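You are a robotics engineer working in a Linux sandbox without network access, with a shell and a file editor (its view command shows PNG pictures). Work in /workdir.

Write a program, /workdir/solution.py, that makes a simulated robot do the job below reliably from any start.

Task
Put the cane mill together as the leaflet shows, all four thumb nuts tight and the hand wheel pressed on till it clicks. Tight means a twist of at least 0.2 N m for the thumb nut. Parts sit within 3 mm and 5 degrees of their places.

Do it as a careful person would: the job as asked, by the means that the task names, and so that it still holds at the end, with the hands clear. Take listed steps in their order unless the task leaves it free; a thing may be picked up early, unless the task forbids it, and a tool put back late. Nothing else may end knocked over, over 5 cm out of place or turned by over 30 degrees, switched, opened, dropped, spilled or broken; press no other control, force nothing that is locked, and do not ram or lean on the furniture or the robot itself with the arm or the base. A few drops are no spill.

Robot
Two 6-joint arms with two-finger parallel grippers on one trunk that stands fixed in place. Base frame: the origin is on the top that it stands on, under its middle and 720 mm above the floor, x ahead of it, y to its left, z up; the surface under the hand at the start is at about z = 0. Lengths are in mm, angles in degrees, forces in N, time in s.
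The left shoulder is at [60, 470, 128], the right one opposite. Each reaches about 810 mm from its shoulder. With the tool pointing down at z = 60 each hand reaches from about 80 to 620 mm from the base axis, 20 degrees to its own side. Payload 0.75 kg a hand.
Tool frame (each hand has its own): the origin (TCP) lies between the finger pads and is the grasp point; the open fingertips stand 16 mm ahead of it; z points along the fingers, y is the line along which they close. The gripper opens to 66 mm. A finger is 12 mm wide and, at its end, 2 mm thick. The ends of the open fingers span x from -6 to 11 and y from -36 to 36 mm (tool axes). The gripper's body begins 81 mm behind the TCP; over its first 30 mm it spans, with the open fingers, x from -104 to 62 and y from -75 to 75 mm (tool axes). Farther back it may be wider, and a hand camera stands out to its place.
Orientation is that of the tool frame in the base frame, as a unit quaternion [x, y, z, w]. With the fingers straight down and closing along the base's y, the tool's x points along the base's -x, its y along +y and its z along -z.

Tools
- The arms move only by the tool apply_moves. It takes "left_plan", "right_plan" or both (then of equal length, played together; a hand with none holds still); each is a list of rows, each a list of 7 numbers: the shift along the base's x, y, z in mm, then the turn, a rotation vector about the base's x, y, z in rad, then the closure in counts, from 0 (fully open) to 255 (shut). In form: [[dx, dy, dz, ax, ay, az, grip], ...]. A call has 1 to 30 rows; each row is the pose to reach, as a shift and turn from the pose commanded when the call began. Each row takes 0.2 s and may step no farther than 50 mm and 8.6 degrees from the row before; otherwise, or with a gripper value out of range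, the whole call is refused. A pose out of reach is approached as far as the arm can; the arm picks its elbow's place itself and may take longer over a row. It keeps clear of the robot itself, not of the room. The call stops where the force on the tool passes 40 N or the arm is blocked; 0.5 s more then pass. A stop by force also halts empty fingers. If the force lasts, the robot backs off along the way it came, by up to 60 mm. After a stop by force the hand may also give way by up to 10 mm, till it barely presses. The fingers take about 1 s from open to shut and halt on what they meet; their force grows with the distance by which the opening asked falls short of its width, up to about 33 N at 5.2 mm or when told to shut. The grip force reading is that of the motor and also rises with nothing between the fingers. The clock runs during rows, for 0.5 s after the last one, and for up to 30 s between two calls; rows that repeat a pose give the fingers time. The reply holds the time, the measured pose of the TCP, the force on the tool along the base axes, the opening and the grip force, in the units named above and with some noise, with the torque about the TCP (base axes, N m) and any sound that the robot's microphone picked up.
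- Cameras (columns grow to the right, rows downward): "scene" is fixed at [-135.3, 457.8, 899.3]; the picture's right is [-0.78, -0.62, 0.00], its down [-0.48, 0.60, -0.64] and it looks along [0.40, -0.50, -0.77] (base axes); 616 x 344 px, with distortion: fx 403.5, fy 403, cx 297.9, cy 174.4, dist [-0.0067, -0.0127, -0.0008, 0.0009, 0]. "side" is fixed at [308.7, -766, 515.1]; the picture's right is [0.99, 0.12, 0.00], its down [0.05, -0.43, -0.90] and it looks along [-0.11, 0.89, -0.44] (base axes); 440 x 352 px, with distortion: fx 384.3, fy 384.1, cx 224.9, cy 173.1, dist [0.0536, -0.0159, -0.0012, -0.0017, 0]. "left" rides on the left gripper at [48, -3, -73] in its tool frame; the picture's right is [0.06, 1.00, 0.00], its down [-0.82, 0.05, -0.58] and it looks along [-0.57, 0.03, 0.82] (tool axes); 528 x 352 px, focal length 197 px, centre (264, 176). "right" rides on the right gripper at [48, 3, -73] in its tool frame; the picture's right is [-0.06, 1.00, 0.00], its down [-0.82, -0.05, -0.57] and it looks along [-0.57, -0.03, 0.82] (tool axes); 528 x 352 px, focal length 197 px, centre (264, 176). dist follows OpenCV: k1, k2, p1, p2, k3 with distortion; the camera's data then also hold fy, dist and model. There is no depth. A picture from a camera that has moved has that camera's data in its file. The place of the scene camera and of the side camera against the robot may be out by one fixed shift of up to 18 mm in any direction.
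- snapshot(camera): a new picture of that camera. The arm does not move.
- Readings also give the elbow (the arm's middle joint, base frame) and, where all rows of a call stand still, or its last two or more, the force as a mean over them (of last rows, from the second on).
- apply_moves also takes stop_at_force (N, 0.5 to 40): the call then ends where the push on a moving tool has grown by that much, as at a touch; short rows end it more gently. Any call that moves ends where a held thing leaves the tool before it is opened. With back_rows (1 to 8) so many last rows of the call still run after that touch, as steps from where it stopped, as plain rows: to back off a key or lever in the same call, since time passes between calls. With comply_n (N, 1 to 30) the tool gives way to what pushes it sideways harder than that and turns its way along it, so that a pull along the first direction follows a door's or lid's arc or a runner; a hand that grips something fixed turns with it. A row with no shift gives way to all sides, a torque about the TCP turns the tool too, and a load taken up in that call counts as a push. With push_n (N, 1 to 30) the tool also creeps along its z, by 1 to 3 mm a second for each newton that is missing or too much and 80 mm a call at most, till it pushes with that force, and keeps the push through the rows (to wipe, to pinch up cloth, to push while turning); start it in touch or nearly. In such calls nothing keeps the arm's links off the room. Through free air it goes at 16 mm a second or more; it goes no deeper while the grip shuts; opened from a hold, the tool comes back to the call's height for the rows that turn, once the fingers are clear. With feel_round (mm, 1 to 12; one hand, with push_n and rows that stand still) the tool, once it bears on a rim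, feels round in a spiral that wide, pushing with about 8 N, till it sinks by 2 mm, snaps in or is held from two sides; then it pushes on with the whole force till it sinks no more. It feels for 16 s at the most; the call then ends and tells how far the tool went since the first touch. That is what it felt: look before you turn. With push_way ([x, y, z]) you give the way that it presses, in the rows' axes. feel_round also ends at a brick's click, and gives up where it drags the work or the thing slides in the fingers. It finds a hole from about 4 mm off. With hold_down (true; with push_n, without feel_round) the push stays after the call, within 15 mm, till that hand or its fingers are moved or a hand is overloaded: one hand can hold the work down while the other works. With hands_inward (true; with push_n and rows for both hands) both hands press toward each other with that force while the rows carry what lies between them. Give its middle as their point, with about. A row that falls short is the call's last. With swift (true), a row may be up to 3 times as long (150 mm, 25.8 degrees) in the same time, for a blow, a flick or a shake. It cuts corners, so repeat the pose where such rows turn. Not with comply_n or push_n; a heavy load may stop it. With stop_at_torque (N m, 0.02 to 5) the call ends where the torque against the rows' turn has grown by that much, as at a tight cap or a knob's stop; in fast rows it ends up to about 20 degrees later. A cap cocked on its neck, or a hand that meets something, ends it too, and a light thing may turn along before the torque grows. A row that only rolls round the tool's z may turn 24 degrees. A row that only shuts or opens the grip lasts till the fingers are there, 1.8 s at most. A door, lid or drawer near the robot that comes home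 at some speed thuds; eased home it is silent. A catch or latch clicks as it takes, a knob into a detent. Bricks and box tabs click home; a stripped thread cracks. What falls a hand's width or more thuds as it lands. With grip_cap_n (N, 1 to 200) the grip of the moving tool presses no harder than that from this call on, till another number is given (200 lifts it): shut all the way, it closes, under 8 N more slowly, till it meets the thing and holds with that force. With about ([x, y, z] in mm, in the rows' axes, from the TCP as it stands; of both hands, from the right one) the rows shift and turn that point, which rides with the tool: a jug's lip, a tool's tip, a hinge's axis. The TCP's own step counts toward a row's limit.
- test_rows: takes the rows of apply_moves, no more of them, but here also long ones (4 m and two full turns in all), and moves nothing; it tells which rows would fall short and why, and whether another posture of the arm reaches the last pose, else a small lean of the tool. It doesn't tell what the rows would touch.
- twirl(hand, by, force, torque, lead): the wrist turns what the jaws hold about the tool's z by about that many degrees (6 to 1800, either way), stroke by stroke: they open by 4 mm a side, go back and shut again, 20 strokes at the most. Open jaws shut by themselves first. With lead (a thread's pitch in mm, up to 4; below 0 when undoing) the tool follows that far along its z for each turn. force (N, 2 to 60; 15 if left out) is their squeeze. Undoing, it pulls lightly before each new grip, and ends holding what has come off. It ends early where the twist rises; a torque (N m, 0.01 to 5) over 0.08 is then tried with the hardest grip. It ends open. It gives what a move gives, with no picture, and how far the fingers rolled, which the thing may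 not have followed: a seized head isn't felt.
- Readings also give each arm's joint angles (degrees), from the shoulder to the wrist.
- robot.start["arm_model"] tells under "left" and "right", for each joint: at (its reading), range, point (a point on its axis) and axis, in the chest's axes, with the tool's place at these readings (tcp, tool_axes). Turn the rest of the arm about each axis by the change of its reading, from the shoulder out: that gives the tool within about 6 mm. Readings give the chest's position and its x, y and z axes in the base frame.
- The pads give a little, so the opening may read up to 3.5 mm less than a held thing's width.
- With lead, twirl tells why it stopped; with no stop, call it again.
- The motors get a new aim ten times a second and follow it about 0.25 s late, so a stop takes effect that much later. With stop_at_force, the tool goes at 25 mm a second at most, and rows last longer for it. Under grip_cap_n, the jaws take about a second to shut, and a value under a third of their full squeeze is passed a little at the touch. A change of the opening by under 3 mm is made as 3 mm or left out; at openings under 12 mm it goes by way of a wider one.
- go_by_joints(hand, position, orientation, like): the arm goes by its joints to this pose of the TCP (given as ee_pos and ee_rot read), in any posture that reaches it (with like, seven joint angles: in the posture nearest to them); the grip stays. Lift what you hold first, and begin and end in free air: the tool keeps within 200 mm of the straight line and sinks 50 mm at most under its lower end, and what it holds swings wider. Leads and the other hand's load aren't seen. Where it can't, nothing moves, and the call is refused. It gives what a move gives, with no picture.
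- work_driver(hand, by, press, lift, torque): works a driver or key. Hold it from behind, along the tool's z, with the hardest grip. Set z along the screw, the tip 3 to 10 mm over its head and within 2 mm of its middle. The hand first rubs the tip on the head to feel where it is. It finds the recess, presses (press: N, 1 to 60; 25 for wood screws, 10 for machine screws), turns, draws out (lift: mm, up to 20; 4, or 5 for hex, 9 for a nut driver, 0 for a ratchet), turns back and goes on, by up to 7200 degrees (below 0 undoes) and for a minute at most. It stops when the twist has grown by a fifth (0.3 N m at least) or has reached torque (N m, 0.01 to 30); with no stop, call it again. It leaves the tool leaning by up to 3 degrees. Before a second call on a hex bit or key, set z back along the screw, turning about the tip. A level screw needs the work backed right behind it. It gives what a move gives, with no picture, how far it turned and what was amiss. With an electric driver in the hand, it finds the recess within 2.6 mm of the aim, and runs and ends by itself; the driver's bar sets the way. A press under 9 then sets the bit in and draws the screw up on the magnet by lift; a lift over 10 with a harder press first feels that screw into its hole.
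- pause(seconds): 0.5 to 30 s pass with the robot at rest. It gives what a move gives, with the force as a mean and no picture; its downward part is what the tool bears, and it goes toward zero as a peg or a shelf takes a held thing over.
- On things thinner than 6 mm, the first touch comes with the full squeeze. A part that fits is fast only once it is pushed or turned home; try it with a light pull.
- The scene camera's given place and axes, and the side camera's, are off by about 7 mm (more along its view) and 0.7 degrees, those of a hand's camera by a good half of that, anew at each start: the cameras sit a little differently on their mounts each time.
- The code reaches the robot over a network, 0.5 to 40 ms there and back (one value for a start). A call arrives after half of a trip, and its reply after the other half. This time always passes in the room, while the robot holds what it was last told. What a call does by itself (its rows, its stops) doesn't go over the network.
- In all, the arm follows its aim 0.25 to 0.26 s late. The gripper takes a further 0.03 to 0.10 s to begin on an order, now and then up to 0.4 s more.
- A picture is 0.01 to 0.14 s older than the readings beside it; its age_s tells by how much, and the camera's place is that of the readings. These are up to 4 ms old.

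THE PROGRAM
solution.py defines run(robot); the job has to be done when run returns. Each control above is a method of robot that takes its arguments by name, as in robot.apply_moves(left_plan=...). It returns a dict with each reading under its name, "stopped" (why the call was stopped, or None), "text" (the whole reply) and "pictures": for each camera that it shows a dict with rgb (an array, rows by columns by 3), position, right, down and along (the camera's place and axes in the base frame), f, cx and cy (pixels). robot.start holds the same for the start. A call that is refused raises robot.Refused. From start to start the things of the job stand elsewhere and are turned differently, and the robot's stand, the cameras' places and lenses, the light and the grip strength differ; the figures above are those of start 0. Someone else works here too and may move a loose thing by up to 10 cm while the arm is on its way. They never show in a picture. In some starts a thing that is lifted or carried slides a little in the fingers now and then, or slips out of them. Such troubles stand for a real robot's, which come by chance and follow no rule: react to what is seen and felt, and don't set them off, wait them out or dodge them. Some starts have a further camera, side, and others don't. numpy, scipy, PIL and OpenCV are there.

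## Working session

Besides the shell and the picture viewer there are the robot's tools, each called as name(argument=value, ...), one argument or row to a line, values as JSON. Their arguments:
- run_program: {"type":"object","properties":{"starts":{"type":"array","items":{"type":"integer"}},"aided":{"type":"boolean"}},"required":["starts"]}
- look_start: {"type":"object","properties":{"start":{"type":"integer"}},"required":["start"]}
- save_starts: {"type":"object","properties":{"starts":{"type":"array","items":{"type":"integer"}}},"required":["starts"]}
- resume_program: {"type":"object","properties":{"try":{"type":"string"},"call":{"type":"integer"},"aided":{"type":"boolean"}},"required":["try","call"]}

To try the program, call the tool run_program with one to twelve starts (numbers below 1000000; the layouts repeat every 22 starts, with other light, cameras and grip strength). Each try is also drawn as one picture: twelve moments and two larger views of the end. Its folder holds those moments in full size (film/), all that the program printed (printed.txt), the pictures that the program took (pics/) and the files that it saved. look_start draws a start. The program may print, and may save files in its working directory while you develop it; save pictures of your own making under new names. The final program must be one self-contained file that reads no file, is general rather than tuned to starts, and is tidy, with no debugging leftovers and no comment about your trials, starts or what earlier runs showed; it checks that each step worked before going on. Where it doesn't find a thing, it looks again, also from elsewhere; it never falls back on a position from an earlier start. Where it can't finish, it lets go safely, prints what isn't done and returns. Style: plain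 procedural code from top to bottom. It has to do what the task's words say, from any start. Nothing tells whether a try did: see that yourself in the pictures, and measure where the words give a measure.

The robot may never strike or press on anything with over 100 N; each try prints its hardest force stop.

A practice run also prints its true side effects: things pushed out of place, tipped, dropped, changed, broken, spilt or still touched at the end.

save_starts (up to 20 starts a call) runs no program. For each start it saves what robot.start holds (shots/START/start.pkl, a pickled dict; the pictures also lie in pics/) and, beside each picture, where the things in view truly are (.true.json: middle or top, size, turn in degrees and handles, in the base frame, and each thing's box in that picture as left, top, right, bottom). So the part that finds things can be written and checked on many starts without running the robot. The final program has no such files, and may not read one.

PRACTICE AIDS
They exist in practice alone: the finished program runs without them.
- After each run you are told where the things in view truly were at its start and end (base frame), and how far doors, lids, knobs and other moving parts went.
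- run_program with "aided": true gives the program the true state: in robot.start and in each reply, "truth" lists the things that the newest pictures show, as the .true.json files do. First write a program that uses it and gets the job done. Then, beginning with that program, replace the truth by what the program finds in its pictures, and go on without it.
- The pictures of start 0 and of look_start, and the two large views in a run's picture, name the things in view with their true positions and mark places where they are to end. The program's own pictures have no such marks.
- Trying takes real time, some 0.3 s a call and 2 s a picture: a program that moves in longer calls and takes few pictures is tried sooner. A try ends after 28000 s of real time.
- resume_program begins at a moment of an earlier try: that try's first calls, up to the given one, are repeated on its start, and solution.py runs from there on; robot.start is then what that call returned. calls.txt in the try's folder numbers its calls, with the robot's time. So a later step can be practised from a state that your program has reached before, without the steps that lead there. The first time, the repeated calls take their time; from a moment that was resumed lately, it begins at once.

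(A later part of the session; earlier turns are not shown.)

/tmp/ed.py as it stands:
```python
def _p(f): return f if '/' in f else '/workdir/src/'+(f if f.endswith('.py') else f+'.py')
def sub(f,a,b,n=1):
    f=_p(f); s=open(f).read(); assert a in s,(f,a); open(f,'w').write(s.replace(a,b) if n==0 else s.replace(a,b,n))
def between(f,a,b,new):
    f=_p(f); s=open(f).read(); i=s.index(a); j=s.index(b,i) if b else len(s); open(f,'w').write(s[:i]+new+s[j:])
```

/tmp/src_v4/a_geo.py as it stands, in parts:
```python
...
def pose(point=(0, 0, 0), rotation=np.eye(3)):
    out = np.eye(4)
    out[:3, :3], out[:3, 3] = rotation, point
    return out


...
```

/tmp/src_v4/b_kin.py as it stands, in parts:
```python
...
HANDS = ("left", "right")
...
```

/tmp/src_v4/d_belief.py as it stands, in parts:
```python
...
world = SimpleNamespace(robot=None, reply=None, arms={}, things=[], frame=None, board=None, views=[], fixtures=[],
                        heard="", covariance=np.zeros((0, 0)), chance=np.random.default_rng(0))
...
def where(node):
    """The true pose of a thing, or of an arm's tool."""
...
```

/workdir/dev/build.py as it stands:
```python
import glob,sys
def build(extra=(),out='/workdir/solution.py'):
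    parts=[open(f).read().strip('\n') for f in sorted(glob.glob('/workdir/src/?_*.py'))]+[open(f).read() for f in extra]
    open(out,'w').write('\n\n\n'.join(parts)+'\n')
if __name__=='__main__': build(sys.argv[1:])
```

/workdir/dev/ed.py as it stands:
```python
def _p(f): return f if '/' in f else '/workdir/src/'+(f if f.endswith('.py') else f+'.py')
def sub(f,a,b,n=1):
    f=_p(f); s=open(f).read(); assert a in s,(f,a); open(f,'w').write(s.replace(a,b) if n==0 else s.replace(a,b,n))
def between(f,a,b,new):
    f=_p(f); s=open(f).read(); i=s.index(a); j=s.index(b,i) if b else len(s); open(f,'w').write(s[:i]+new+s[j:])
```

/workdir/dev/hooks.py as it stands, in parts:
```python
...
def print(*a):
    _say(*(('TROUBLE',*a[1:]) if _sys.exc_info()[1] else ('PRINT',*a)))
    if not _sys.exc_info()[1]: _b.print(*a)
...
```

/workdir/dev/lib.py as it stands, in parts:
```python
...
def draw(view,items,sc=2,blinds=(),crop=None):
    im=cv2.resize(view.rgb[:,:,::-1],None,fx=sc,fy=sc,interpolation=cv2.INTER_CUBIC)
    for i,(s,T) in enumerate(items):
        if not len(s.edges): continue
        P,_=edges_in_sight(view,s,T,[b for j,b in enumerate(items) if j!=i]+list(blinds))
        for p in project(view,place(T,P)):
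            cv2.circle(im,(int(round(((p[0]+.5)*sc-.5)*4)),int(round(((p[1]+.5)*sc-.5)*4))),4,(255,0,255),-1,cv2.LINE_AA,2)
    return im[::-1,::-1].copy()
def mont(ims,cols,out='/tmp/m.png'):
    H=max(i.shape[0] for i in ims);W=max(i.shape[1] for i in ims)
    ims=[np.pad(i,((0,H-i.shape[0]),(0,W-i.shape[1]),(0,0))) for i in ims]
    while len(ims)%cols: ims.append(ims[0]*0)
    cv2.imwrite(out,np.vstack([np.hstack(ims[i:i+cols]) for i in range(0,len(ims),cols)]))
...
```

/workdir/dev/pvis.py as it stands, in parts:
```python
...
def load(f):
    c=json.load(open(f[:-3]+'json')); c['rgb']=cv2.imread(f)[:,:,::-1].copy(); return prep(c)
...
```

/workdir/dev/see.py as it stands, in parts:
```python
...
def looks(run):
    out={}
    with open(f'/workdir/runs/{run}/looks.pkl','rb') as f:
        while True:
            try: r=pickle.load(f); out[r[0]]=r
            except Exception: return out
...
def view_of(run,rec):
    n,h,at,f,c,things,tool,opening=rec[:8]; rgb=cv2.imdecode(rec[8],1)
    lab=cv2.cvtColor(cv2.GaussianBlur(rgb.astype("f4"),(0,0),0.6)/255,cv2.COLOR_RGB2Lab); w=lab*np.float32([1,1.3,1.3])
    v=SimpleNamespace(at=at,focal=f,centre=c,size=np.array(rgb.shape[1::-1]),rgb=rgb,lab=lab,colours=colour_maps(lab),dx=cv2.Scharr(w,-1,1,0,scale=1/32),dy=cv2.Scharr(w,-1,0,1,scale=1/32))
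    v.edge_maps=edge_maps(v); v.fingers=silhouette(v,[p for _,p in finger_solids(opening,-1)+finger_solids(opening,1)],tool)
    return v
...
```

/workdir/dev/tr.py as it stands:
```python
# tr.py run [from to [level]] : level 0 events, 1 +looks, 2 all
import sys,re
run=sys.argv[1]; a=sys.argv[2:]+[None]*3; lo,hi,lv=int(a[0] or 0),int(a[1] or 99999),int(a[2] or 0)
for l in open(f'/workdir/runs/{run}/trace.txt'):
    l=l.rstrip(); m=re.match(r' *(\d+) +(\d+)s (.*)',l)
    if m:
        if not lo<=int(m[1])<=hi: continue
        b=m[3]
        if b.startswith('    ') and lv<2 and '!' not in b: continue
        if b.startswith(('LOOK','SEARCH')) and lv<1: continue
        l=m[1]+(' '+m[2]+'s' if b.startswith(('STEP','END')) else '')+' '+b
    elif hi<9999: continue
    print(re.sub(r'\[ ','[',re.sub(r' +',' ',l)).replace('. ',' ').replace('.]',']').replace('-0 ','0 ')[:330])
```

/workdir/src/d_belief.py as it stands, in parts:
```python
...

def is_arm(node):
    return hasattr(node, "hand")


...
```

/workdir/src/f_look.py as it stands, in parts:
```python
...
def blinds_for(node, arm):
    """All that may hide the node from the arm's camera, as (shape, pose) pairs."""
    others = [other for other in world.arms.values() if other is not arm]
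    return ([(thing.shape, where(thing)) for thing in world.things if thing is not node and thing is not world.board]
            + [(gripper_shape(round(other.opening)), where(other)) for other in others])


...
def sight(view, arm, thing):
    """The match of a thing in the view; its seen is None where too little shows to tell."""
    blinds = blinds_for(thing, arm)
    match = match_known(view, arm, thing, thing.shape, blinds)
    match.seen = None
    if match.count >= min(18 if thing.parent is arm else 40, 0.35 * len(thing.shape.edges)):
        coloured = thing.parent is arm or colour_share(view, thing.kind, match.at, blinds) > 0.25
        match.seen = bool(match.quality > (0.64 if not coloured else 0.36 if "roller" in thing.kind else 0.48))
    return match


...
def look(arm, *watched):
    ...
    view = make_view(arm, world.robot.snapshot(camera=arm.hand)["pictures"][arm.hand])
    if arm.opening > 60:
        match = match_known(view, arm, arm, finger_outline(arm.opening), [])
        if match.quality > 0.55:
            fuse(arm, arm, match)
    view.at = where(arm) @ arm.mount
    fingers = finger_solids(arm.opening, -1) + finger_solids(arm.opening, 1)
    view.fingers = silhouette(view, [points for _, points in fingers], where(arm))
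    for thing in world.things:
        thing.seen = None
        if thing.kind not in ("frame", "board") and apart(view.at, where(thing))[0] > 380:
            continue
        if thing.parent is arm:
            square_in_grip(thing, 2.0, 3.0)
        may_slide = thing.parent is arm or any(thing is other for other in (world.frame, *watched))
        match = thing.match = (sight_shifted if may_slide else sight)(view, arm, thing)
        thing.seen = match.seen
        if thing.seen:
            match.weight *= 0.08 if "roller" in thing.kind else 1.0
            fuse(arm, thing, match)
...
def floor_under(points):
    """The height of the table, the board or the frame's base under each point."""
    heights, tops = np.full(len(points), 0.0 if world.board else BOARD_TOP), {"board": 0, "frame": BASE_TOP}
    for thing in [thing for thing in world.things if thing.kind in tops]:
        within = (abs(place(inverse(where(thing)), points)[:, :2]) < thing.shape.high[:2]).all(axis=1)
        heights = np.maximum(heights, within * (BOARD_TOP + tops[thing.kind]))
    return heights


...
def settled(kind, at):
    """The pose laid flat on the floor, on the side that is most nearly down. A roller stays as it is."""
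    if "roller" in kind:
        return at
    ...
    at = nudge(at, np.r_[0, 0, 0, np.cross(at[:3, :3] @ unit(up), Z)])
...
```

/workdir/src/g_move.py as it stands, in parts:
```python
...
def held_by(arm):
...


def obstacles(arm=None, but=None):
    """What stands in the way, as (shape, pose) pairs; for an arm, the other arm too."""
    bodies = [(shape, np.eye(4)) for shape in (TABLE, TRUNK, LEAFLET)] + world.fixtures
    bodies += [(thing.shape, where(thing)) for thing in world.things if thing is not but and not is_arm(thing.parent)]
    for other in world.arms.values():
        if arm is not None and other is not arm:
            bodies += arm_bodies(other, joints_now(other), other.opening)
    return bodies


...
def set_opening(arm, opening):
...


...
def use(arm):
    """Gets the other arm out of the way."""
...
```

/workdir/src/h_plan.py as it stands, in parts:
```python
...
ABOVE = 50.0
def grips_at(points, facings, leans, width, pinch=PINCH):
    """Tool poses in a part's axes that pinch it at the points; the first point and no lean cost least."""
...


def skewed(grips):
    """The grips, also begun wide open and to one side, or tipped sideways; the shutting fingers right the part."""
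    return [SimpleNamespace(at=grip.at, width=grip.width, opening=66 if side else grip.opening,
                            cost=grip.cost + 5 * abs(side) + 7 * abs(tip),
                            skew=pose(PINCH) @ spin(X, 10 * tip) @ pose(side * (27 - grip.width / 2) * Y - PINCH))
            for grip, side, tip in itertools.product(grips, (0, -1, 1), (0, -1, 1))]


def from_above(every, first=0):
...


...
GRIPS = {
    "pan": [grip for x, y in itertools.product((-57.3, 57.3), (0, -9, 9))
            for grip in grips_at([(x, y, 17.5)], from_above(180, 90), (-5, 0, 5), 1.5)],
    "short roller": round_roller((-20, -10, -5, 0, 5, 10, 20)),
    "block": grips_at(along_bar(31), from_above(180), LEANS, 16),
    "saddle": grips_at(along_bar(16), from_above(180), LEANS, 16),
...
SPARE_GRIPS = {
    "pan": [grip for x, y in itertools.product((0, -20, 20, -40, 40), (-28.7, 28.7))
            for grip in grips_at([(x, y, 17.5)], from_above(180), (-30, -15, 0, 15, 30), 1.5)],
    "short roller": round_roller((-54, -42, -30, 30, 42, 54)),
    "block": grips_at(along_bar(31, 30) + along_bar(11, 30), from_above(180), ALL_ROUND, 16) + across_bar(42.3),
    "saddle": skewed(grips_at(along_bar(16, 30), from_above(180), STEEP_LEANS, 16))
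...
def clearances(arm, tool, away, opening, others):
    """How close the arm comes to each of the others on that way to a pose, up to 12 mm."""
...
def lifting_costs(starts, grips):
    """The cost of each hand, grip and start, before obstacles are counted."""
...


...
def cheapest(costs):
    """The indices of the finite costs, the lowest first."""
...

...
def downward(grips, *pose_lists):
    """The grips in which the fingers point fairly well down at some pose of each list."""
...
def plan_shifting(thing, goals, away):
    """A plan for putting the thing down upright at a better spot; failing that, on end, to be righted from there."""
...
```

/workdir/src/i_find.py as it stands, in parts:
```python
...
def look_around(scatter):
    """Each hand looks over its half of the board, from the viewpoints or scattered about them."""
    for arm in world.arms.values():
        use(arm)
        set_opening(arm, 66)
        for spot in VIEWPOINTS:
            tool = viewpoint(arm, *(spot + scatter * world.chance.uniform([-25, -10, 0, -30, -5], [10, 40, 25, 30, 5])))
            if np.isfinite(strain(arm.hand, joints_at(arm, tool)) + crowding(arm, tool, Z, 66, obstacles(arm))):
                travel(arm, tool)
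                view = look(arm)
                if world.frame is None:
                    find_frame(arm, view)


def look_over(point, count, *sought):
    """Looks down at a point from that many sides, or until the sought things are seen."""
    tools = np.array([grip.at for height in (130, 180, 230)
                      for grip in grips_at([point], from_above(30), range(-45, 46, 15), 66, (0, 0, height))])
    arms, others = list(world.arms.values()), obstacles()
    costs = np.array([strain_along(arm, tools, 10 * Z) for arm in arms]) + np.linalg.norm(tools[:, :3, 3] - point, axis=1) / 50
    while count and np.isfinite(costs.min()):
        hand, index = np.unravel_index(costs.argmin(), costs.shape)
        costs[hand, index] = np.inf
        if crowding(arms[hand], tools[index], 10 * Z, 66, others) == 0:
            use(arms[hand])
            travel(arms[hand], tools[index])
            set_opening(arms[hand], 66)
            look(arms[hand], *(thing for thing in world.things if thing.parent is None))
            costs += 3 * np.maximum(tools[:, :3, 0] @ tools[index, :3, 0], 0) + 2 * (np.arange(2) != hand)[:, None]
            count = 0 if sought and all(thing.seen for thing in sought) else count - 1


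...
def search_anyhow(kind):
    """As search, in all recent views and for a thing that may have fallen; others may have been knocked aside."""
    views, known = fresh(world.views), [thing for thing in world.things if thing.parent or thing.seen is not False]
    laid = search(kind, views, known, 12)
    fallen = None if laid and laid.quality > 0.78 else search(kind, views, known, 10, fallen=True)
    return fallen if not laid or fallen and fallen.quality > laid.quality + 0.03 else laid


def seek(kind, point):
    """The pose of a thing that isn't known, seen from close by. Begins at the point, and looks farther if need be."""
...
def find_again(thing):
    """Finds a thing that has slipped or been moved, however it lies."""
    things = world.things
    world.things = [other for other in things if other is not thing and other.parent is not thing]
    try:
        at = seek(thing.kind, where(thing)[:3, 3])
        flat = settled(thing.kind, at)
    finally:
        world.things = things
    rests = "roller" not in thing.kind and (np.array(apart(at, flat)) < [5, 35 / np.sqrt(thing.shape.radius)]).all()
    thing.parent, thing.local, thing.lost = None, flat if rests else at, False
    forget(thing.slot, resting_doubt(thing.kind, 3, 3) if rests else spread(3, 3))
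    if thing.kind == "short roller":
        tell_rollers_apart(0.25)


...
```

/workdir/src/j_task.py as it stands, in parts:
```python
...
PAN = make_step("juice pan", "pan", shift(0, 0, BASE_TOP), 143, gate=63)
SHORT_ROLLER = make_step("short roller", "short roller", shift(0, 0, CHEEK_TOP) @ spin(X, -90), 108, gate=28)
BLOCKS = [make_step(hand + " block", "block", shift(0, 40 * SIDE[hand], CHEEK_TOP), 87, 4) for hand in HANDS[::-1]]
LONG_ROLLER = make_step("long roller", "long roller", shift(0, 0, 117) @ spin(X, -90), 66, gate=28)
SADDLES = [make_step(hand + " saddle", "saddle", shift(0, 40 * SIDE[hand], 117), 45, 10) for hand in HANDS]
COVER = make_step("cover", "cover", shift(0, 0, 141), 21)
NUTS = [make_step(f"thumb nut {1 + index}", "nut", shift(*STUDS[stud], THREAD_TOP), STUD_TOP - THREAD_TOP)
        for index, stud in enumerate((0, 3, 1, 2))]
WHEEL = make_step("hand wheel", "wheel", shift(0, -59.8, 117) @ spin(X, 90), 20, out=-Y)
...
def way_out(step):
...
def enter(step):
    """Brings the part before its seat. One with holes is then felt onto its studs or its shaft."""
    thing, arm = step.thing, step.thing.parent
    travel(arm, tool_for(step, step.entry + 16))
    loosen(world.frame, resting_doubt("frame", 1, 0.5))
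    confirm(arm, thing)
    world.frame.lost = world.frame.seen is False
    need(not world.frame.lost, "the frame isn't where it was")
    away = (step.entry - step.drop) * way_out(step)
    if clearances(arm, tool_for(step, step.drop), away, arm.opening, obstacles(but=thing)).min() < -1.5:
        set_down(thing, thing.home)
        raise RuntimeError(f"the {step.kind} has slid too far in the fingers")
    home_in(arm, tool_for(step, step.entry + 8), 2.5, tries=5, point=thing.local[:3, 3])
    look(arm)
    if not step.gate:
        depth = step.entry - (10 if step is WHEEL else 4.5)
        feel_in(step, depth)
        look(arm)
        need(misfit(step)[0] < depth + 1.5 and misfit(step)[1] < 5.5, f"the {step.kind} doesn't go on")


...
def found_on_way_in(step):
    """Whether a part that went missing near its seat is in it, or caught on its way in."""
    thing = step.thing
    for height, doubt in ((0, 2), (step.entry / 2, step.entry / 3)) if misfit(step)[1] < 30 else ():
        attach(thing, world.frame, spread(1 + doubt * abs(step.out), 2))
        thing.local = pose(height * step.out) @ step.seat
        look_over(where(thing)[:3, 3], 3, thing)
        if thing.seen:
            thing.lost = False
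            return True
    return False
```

View /tmp/m.png

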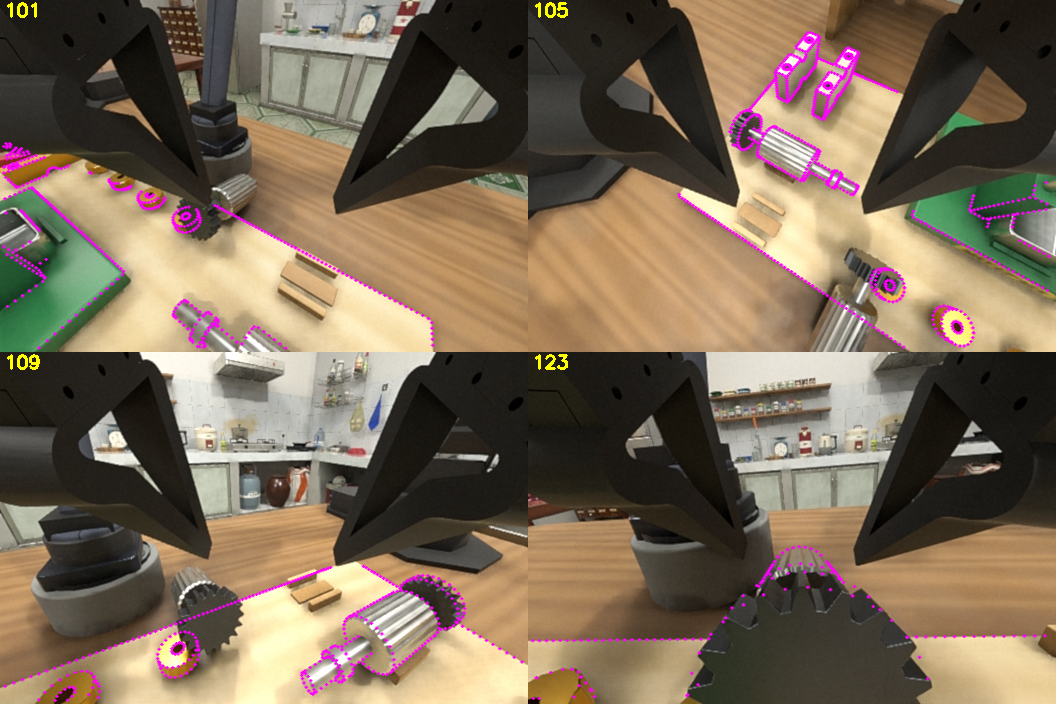

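```bash
cd /workdir/dev; cat > /tmp/d.py <<'E'
import sys; sys.path.insert(0,'/workdir/dev')
from see import *
ims=[]
for run,n in (('044_start7',70),('044_start9',285),('044_start4',380)):
    L=looks(run); ks=[k for k in L if k<=n][-3:-1]
    for k in ks: ims.append(draw(view_of(run,L[k]),[],1))
mont(ims,2)
E
python3 /tmp/d.py; cd ..; python3 dev/tr.py 044_start2 515 526 2 | cut -c1-260;  python3 dev/tr.py 044_start2 760 847 1 | cut -c1-160; python3 dev/tr.py 044_start1 140 152 2 | cut -c1-160
```

```text
515 l 1 [-4.7 -0.7 10.3] F [5 -9 2] w 25.8 push_n=5 nu[26.4 39.3 155.8] ax[0.1 0.1 57.3]
516 LOOK l fr+71 bo+83 co+64 nu+80* nu[27 39.5 155 ] ax[-0.4 0 57.3]
517 l 1 [2.4 -0.8 -2.5] F [2 -5 2] w 37.8 nu[27.7 39.2 155.9] ax[-0.7 0.3 57.3]
518 l 1 [0.4 -1 12.8] F [0 1 -3] w 37.8 [290.2 64.4 194.4]
519 l 1 [-0.9 0 15.4] F [1 0 -3] w 37.8 [290.5 64.2 209.6]
520 l 2 [1.4 -3.2 4.6] F [-3 9 -4] w 37.8 [291 62.2 225.1]
521 LOOK l fr+66 bo+82 co+70 nu+77
521 LET_GO 3.7s nut True [26.5 39.9 153.9] ax[-0.6 -1.4 57.3] frame [259.1 25.8 12 ]
521 1193s STEP fit thumb nut 2
522 l 1 [0.5 1.1 4.3] F [-3 6 -2] w 45.9 [290.8 61.5 227.1]
523 l 30 [-141.9 -22.5 -57.4] F [0 -2 3] w 45.9 [152.4 41.6 176.8]
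524 l 14 [-36.1 -32.9 -94.1] F [1 0 2] w 45.9 [110.4 25.5 129.3] ! left hand out of reach, approached as far as the arm can: row 12 (row 12: the arm would meet the robot's body; short by 16.0 mm and 1.0 degrees)
524 TROUBLE a pose is out of reach
525 go_by l 1 [0 0 0] F [-1 0 3] w 45.9 [110.4 26.2 125.4]
526 l 1 [0 0 0] F [1 -1 2] w 57.7 [110.4 26.2 125.1]
763 l 1 [-1.1 -0.9 0.4] F [-2 25 1] w 0.0 wh[1.6 -62.1 116.7] ax[-0.3 -57.3 0 ] ! heard: snap
763 r 1 [-1.1 1.1 0.1] F [-4 -22 1] w 26.9 wh[1.6 -62.1 116.7] ax[-0.3 -57.3 0 ] ! heard: snap
793 LOOK r fr+63 wh+62
793 LET_GO 6.8s wheel True [0.1 -64.1 116.5] ax[-0.1 -57.3 0 ] frame [259.3 26.6 12.1]
799 LOOK r fr+55 bo+76 wh-22 co+54 nu+79 nu+82 nu+71 nu+83
802 LOOK r fr+64 bo+83 wh+56 co+54 nu+80 nu+75 lo-15
802 TROUBLE the wheel doesn't sit right
808 LOOK r fr+67 wh+55
810 LOOK r fr+61 wh+57
839 LOOK r fr+68 wh+60
839 LET_GO 5.5s wheel True [-0.3 -61.4 116 ] ax[-0.1 -57.3 0.2] frame [259.1 25.4 12 ]
843 LOOK r fr+59 bo+74 wh+52 co+61 nu+82 nu+81 nu+73 nu+80
846 LOOK r fr+65 bo+83 wh-45 co+54 nu+83 nu+77
846 DONE [0.2 -59.6 115.9] ax[-0.4 -57.3 -0.1]
847 PRINT The mill is put together.
847 1707s END
140 r 1 [-2 3 2.9] F [-4 -14 -2] w 36.0 [219 162.1 75.5]
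141 LOOK r bo+70 lo+56 bl+78 bl+77
142 r 2 [2.7 -2.5 2.2] F [4 16 -1] w 36.0 [218.8 160.3 63.3]
143 r 1 [1.4 -3.2 -32.7] F [0 1 3] w 36.0 [218.2 158.5 50.6]
144 r 1 [2 1.7 3 ] F [-4 -14 -1] w 36.0 [217.8 157.3 47.8]
145 r 1 [1.2 3.2 5.9] F [-4 -13 0] w 36.0 [218.8 160.4 53.8]
146 r 1 [-2.2 2.1 5.7] F [0 0 0] w 15.4 [218.8 163 57.8]
147 r 5 [3.4 3.2 45.8] F [-4 -13 -3] w 15.4 bl[-32.4 184.2 45 ] t[0.4 0.1] y89.9
148 LOOK r bo+81 lo+60 bl+79* bl[-32.2 185.8 48.2] t[-0.1 -0.1] y-90.0
148 PICK_UP 11.1s None block right cost 5.8 grip 1.6 skew 0,0 z[-23.1 -0.4 -52.4] goal [256.7 -47.4 91.8] slip [1.9 -0.2 0.4 0.3 0 -0.1]
148 TROUBLE the right hand finds no free path
149 go_by r 1 [0 0 0] F [1 -1 2] w 15.4 bl[-32.4 183.2 39.3] t[0.1 0.9] y90.0
150 r 26 [51 -214.7 122.2] F [-8 -10 -5] w 15.4 bl[-1.6 -41.7 167.9] t[2.7 2.7] y-0.2
151 LOOK r fr+73 bo+80 sa+77 nu+78 nu+84 nu+84 sh+59 bl+78* bl[-2.2 -41.7 167.8] t[2.5 2.9] y-0.1
152 r 1 [-1.9 1.1 0.8] F [7 10 3] w 15.4 bl[-0.1 -39.1 158.5] t[1.3 1.2] y0.3
```

View /tmp/m.png

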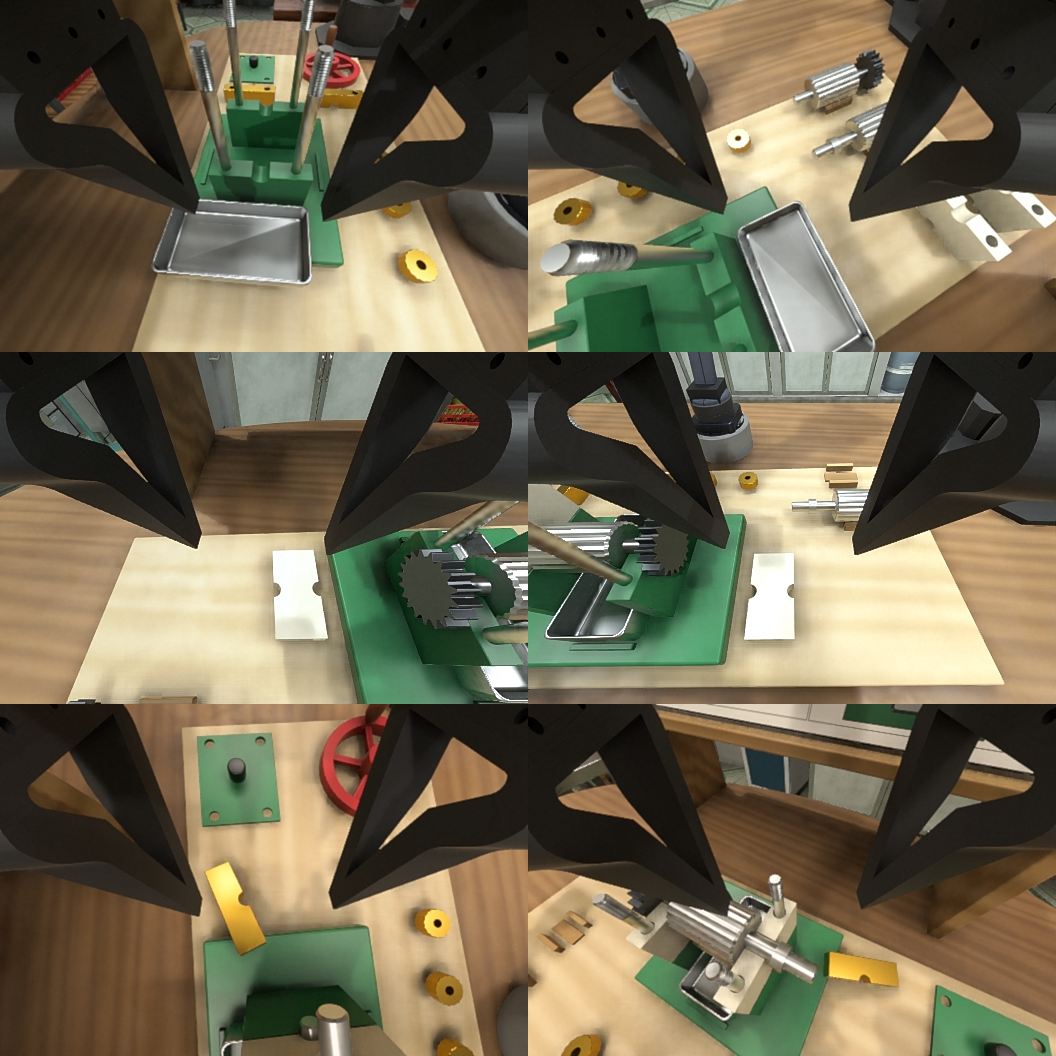

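```bash
cd /workdir/dev; python3 - <<'E'
from ed import *
sub('d_belief','''def is_arm(node):
    return hasattr(node, "hand")
''','''def known_things():
    """The things that aren't lost, nor on a lost frame."""
    return [thing for thing in world.things if not thing.lost and not getattr(thing.parent, "lost", False)]


def is_arm(node):
    return hasattr(node, "hand")
''')
sub('f_look','''for thing in world.things if thing is not node and thing is not world.board]''','''for thing in known_things() if thing is not node and thing is not world.board]''')
sub('f_look','''        coloured = thing.parent is arm or colour_share''','''        coloured = thing.parent is arm or thing is world.frame or colour_share''')
sub('f_look','''    for thing in world.things:
        thing.seen = None
        if thing.kind not in''','''    for thing in world.things:
        thing.seen = None
    for thing in known_things():
        if thing.kind not in''')
sub('f_look','for thing in [thing for thing in world.things if thing.kind in tops]','for thing in [thing for thing in known_things() if thing.kind in tops]')
sub('g_move','''def obstacles(arm''','''def free_arms():
    return [arm for arm in world.arms.values() if not held_by(arm)]


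def obstacles(arm''')
sub('i_find','''    for arm in world.arms.values():
        use(arm)
        set_opening(arm, 66)''','''    for arm in free_arms():
        use(arm)
        set_opening(arm, 66)''')
sub('i_find','Each hand looks over','Each free hand looks over')
sub('i_find','arms, others = list(world.arms.values()), obstacles()','arms, others = free_arms(), obstacles()')
sub('i_find','(np.arange(2) != hand)','(np.arange(len(arms)) != hand)')
sub('i_find','[thing for thing in world.things if thing.parent or thing.seen is not False]','[thing for thing in known_things() if thing.parent or thing.seen is not False]')
between('i_find','    things = world.things\n','    rests = ','''    thing.parent, thing.local = None, settled(thing.kind, where(thing))
    at = seek(thing.kind, thing.local[:3, 3])
    flat = settled(thing.kind, at)
''')
sub('i_find','thing.parent, thing.local, thing.lost = None, flat if rests else at, False','thing.local, thing.lost = flat if rests else at, False')
sub('j_task','''    world.frame.lost = world.frame.seen is False
''','''    fitted = [other for other in world.things if other.parent is world.frame]
    world.frame.lost = world.frame.seen is False and not any(other.seen for other in fitted)
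''')
between('j_task','        thing.local = pose(height * step.out) @ step.seat',None,'''        thing.local, thing.lost = pose(height * step.out) @ step.seat, False
        look_over(where(thing)[:3, 3], 3, thing)
        thing.lost = not thing.seen
        if thing.seen:
            return True
    return False
''')
sub('h_plan','''    "pan": [grip for x, y in itertools.product((0, -20, 20, -40, 40), (-28.7, 28.7))
            for grip in grips_at([(x, y, 17.5)], from_above(180), (-30, -15, 0, 15, 30), 1.5)],''','''    "pan": skewed([grip for x, y in itertools.product((0, -20, 20, -40, 40), (-28.7, 28.7))
                   for grip in grips_at([(x, y, 17.5)], from_above(180), range(-45, 46, 15), 1.5)] + GRIPS["pan"], (0,)),''')
sub('h_plan','def skewed(grips):','def skewed(grips, sides=(0, -1, 1)):')
sub('h_plan','itertools.product(grips, (0, -1, 1), (0, -1, 1))]','itertools.product(grips, sides, (0, -1, 1))]')
E
cat > t26.py <<'E'
# planner on the state at the end of a run
from lib import *
for f in sys.argv[1:]:
    keep,steps,*_=pickle.load(open(sorted(glob.glob(f'/workdir/runs/{f}/cp*.pkl'),key=lambda n:int(n.split('cp')[-1][:-4]))[-1],'rb')); vars(world).update(keep)
    ALL=[PAN,SHORT_ROLLER,*BLOCKS,LONG_ROLLER,*SADDLES,COVER,*NUTS,WHEEL]
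    step,thing=next((s,t['thing']) for s,t in zip(ALL,steps) if t['thing'] and t['thing'].parent is None)
    frame=where(world.frame); goals=[frame@pose(step.drop*step.out)@s for s in step.seats]; away=(step.entry+15-step.drop)*way_out(step)
    s=plan_shifting(thing,goals,away); print(f,step.kind,s and (s.cost,s.goal[:3,3]))
    gs=downward(SPARE_GRIPS[thing.kind],[where(thing)]); c=lifting_costs([where(thing)],gs); ob=obstacles(); res=[]
    for h,w,_ in itertools.islice(cheapest(c),700):
        g=gs[w]; fr=clearances(world.arms[HANDS[h]],where(thing)@g.at@g.skew,ABOVE*Z,g.opening,ob); res.append((fr.min(),np.flatnonzero(fr<1).tolist(),((where(thing)@g.at@g.skew)[:3,2]*57).round()))
    names=['table','trunk','leaflet','cr','cr']+[t.kind for t in world.things]
    for r in sorted(res,key=lambda r:(len(r[1]),-r[0]))[:5]: print('   ',round(r[0],1),[names[i] for i in r[1]],r[2])
E
python3 t26.py 044_start7 044_start9 044_start4
```

```text
044_start7 pan (np.float64(12.619373940124039), array([293.68, 127.12,  11.96]))
    9.1 [] [ 10.  -0. -56.]
    8.8 [] [ 10.  -5. -56.]
    8.8 [] [ 10.  -5. -56.]
    8.5 [] [ 10.   5. -56.]
    8.1 [] [ 10.  -0. -56.]
044_start9 block None
    -1.5 ['frame'] [ -8.  -0. -56.]
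    -2.0 ['frame'] [ 23.   1. -52.]
    -2.0 ['frame'] [ 27.   2. -50.]
    -1.1 ['frame', 'short roller'] [ -0.  -0. -57.]
    -1.1 ['frame', 'short roller'] [  4.   0. -57.]
044_start4 saddle None
    -1.2 ['leaflet'] [  7.  -8. -56.]
    -1.7 ['long roller'] [ 10. -16. -54.]
    -2.0 ['leaflet'] [ -2.  13. -55.]
    -2.0 ['long roller'] [  4.  -1. -57.]
    -2.0 ['leaflet'] [ -5.  20. -53.]
```

```bash
cd /workdir && wc -l src/*.py && cat dev/mk.sh && dev/mk.sh - 2>&1 | tail -20
```

```text
   73 src/a_geo.py
   41 src/b_kin.py
  212 src/c_shapes.py
  175 src/d_belief.py
  159 src/e_vision.py
  213 src/f_look.py
  222 src/g_move.py
  184 src/h_plan.py
  128 src/i_find.py
  236 src/j_task.py
  148 src/k_nuts.py
   80 src/l_run.py
 1871 total
#!/bin/bash
# usage: mk.sh [checkpoint|-] [stop step]
cd /workdir; : > /tmp/opts.py
[ -n "$1" ] && [ "$1" != - ] && echo "_RESUME=['/workdir/runs/'+f for f in '$1'.split(',')]" >> /tmp/opts.py
[ -n "$2" ] && echo "_STOP='$2'" >> /tmp/opts.py
python3 dev/build.py dev/hooks.py /tmp/opts.py $3 && python3 -m py_compile solution.py && rm -rf __pycache__
[ "$1" == - ] && python3 dev/smoke.py 2>&1 | tail -4
undefined: set()
smoke ok []
```

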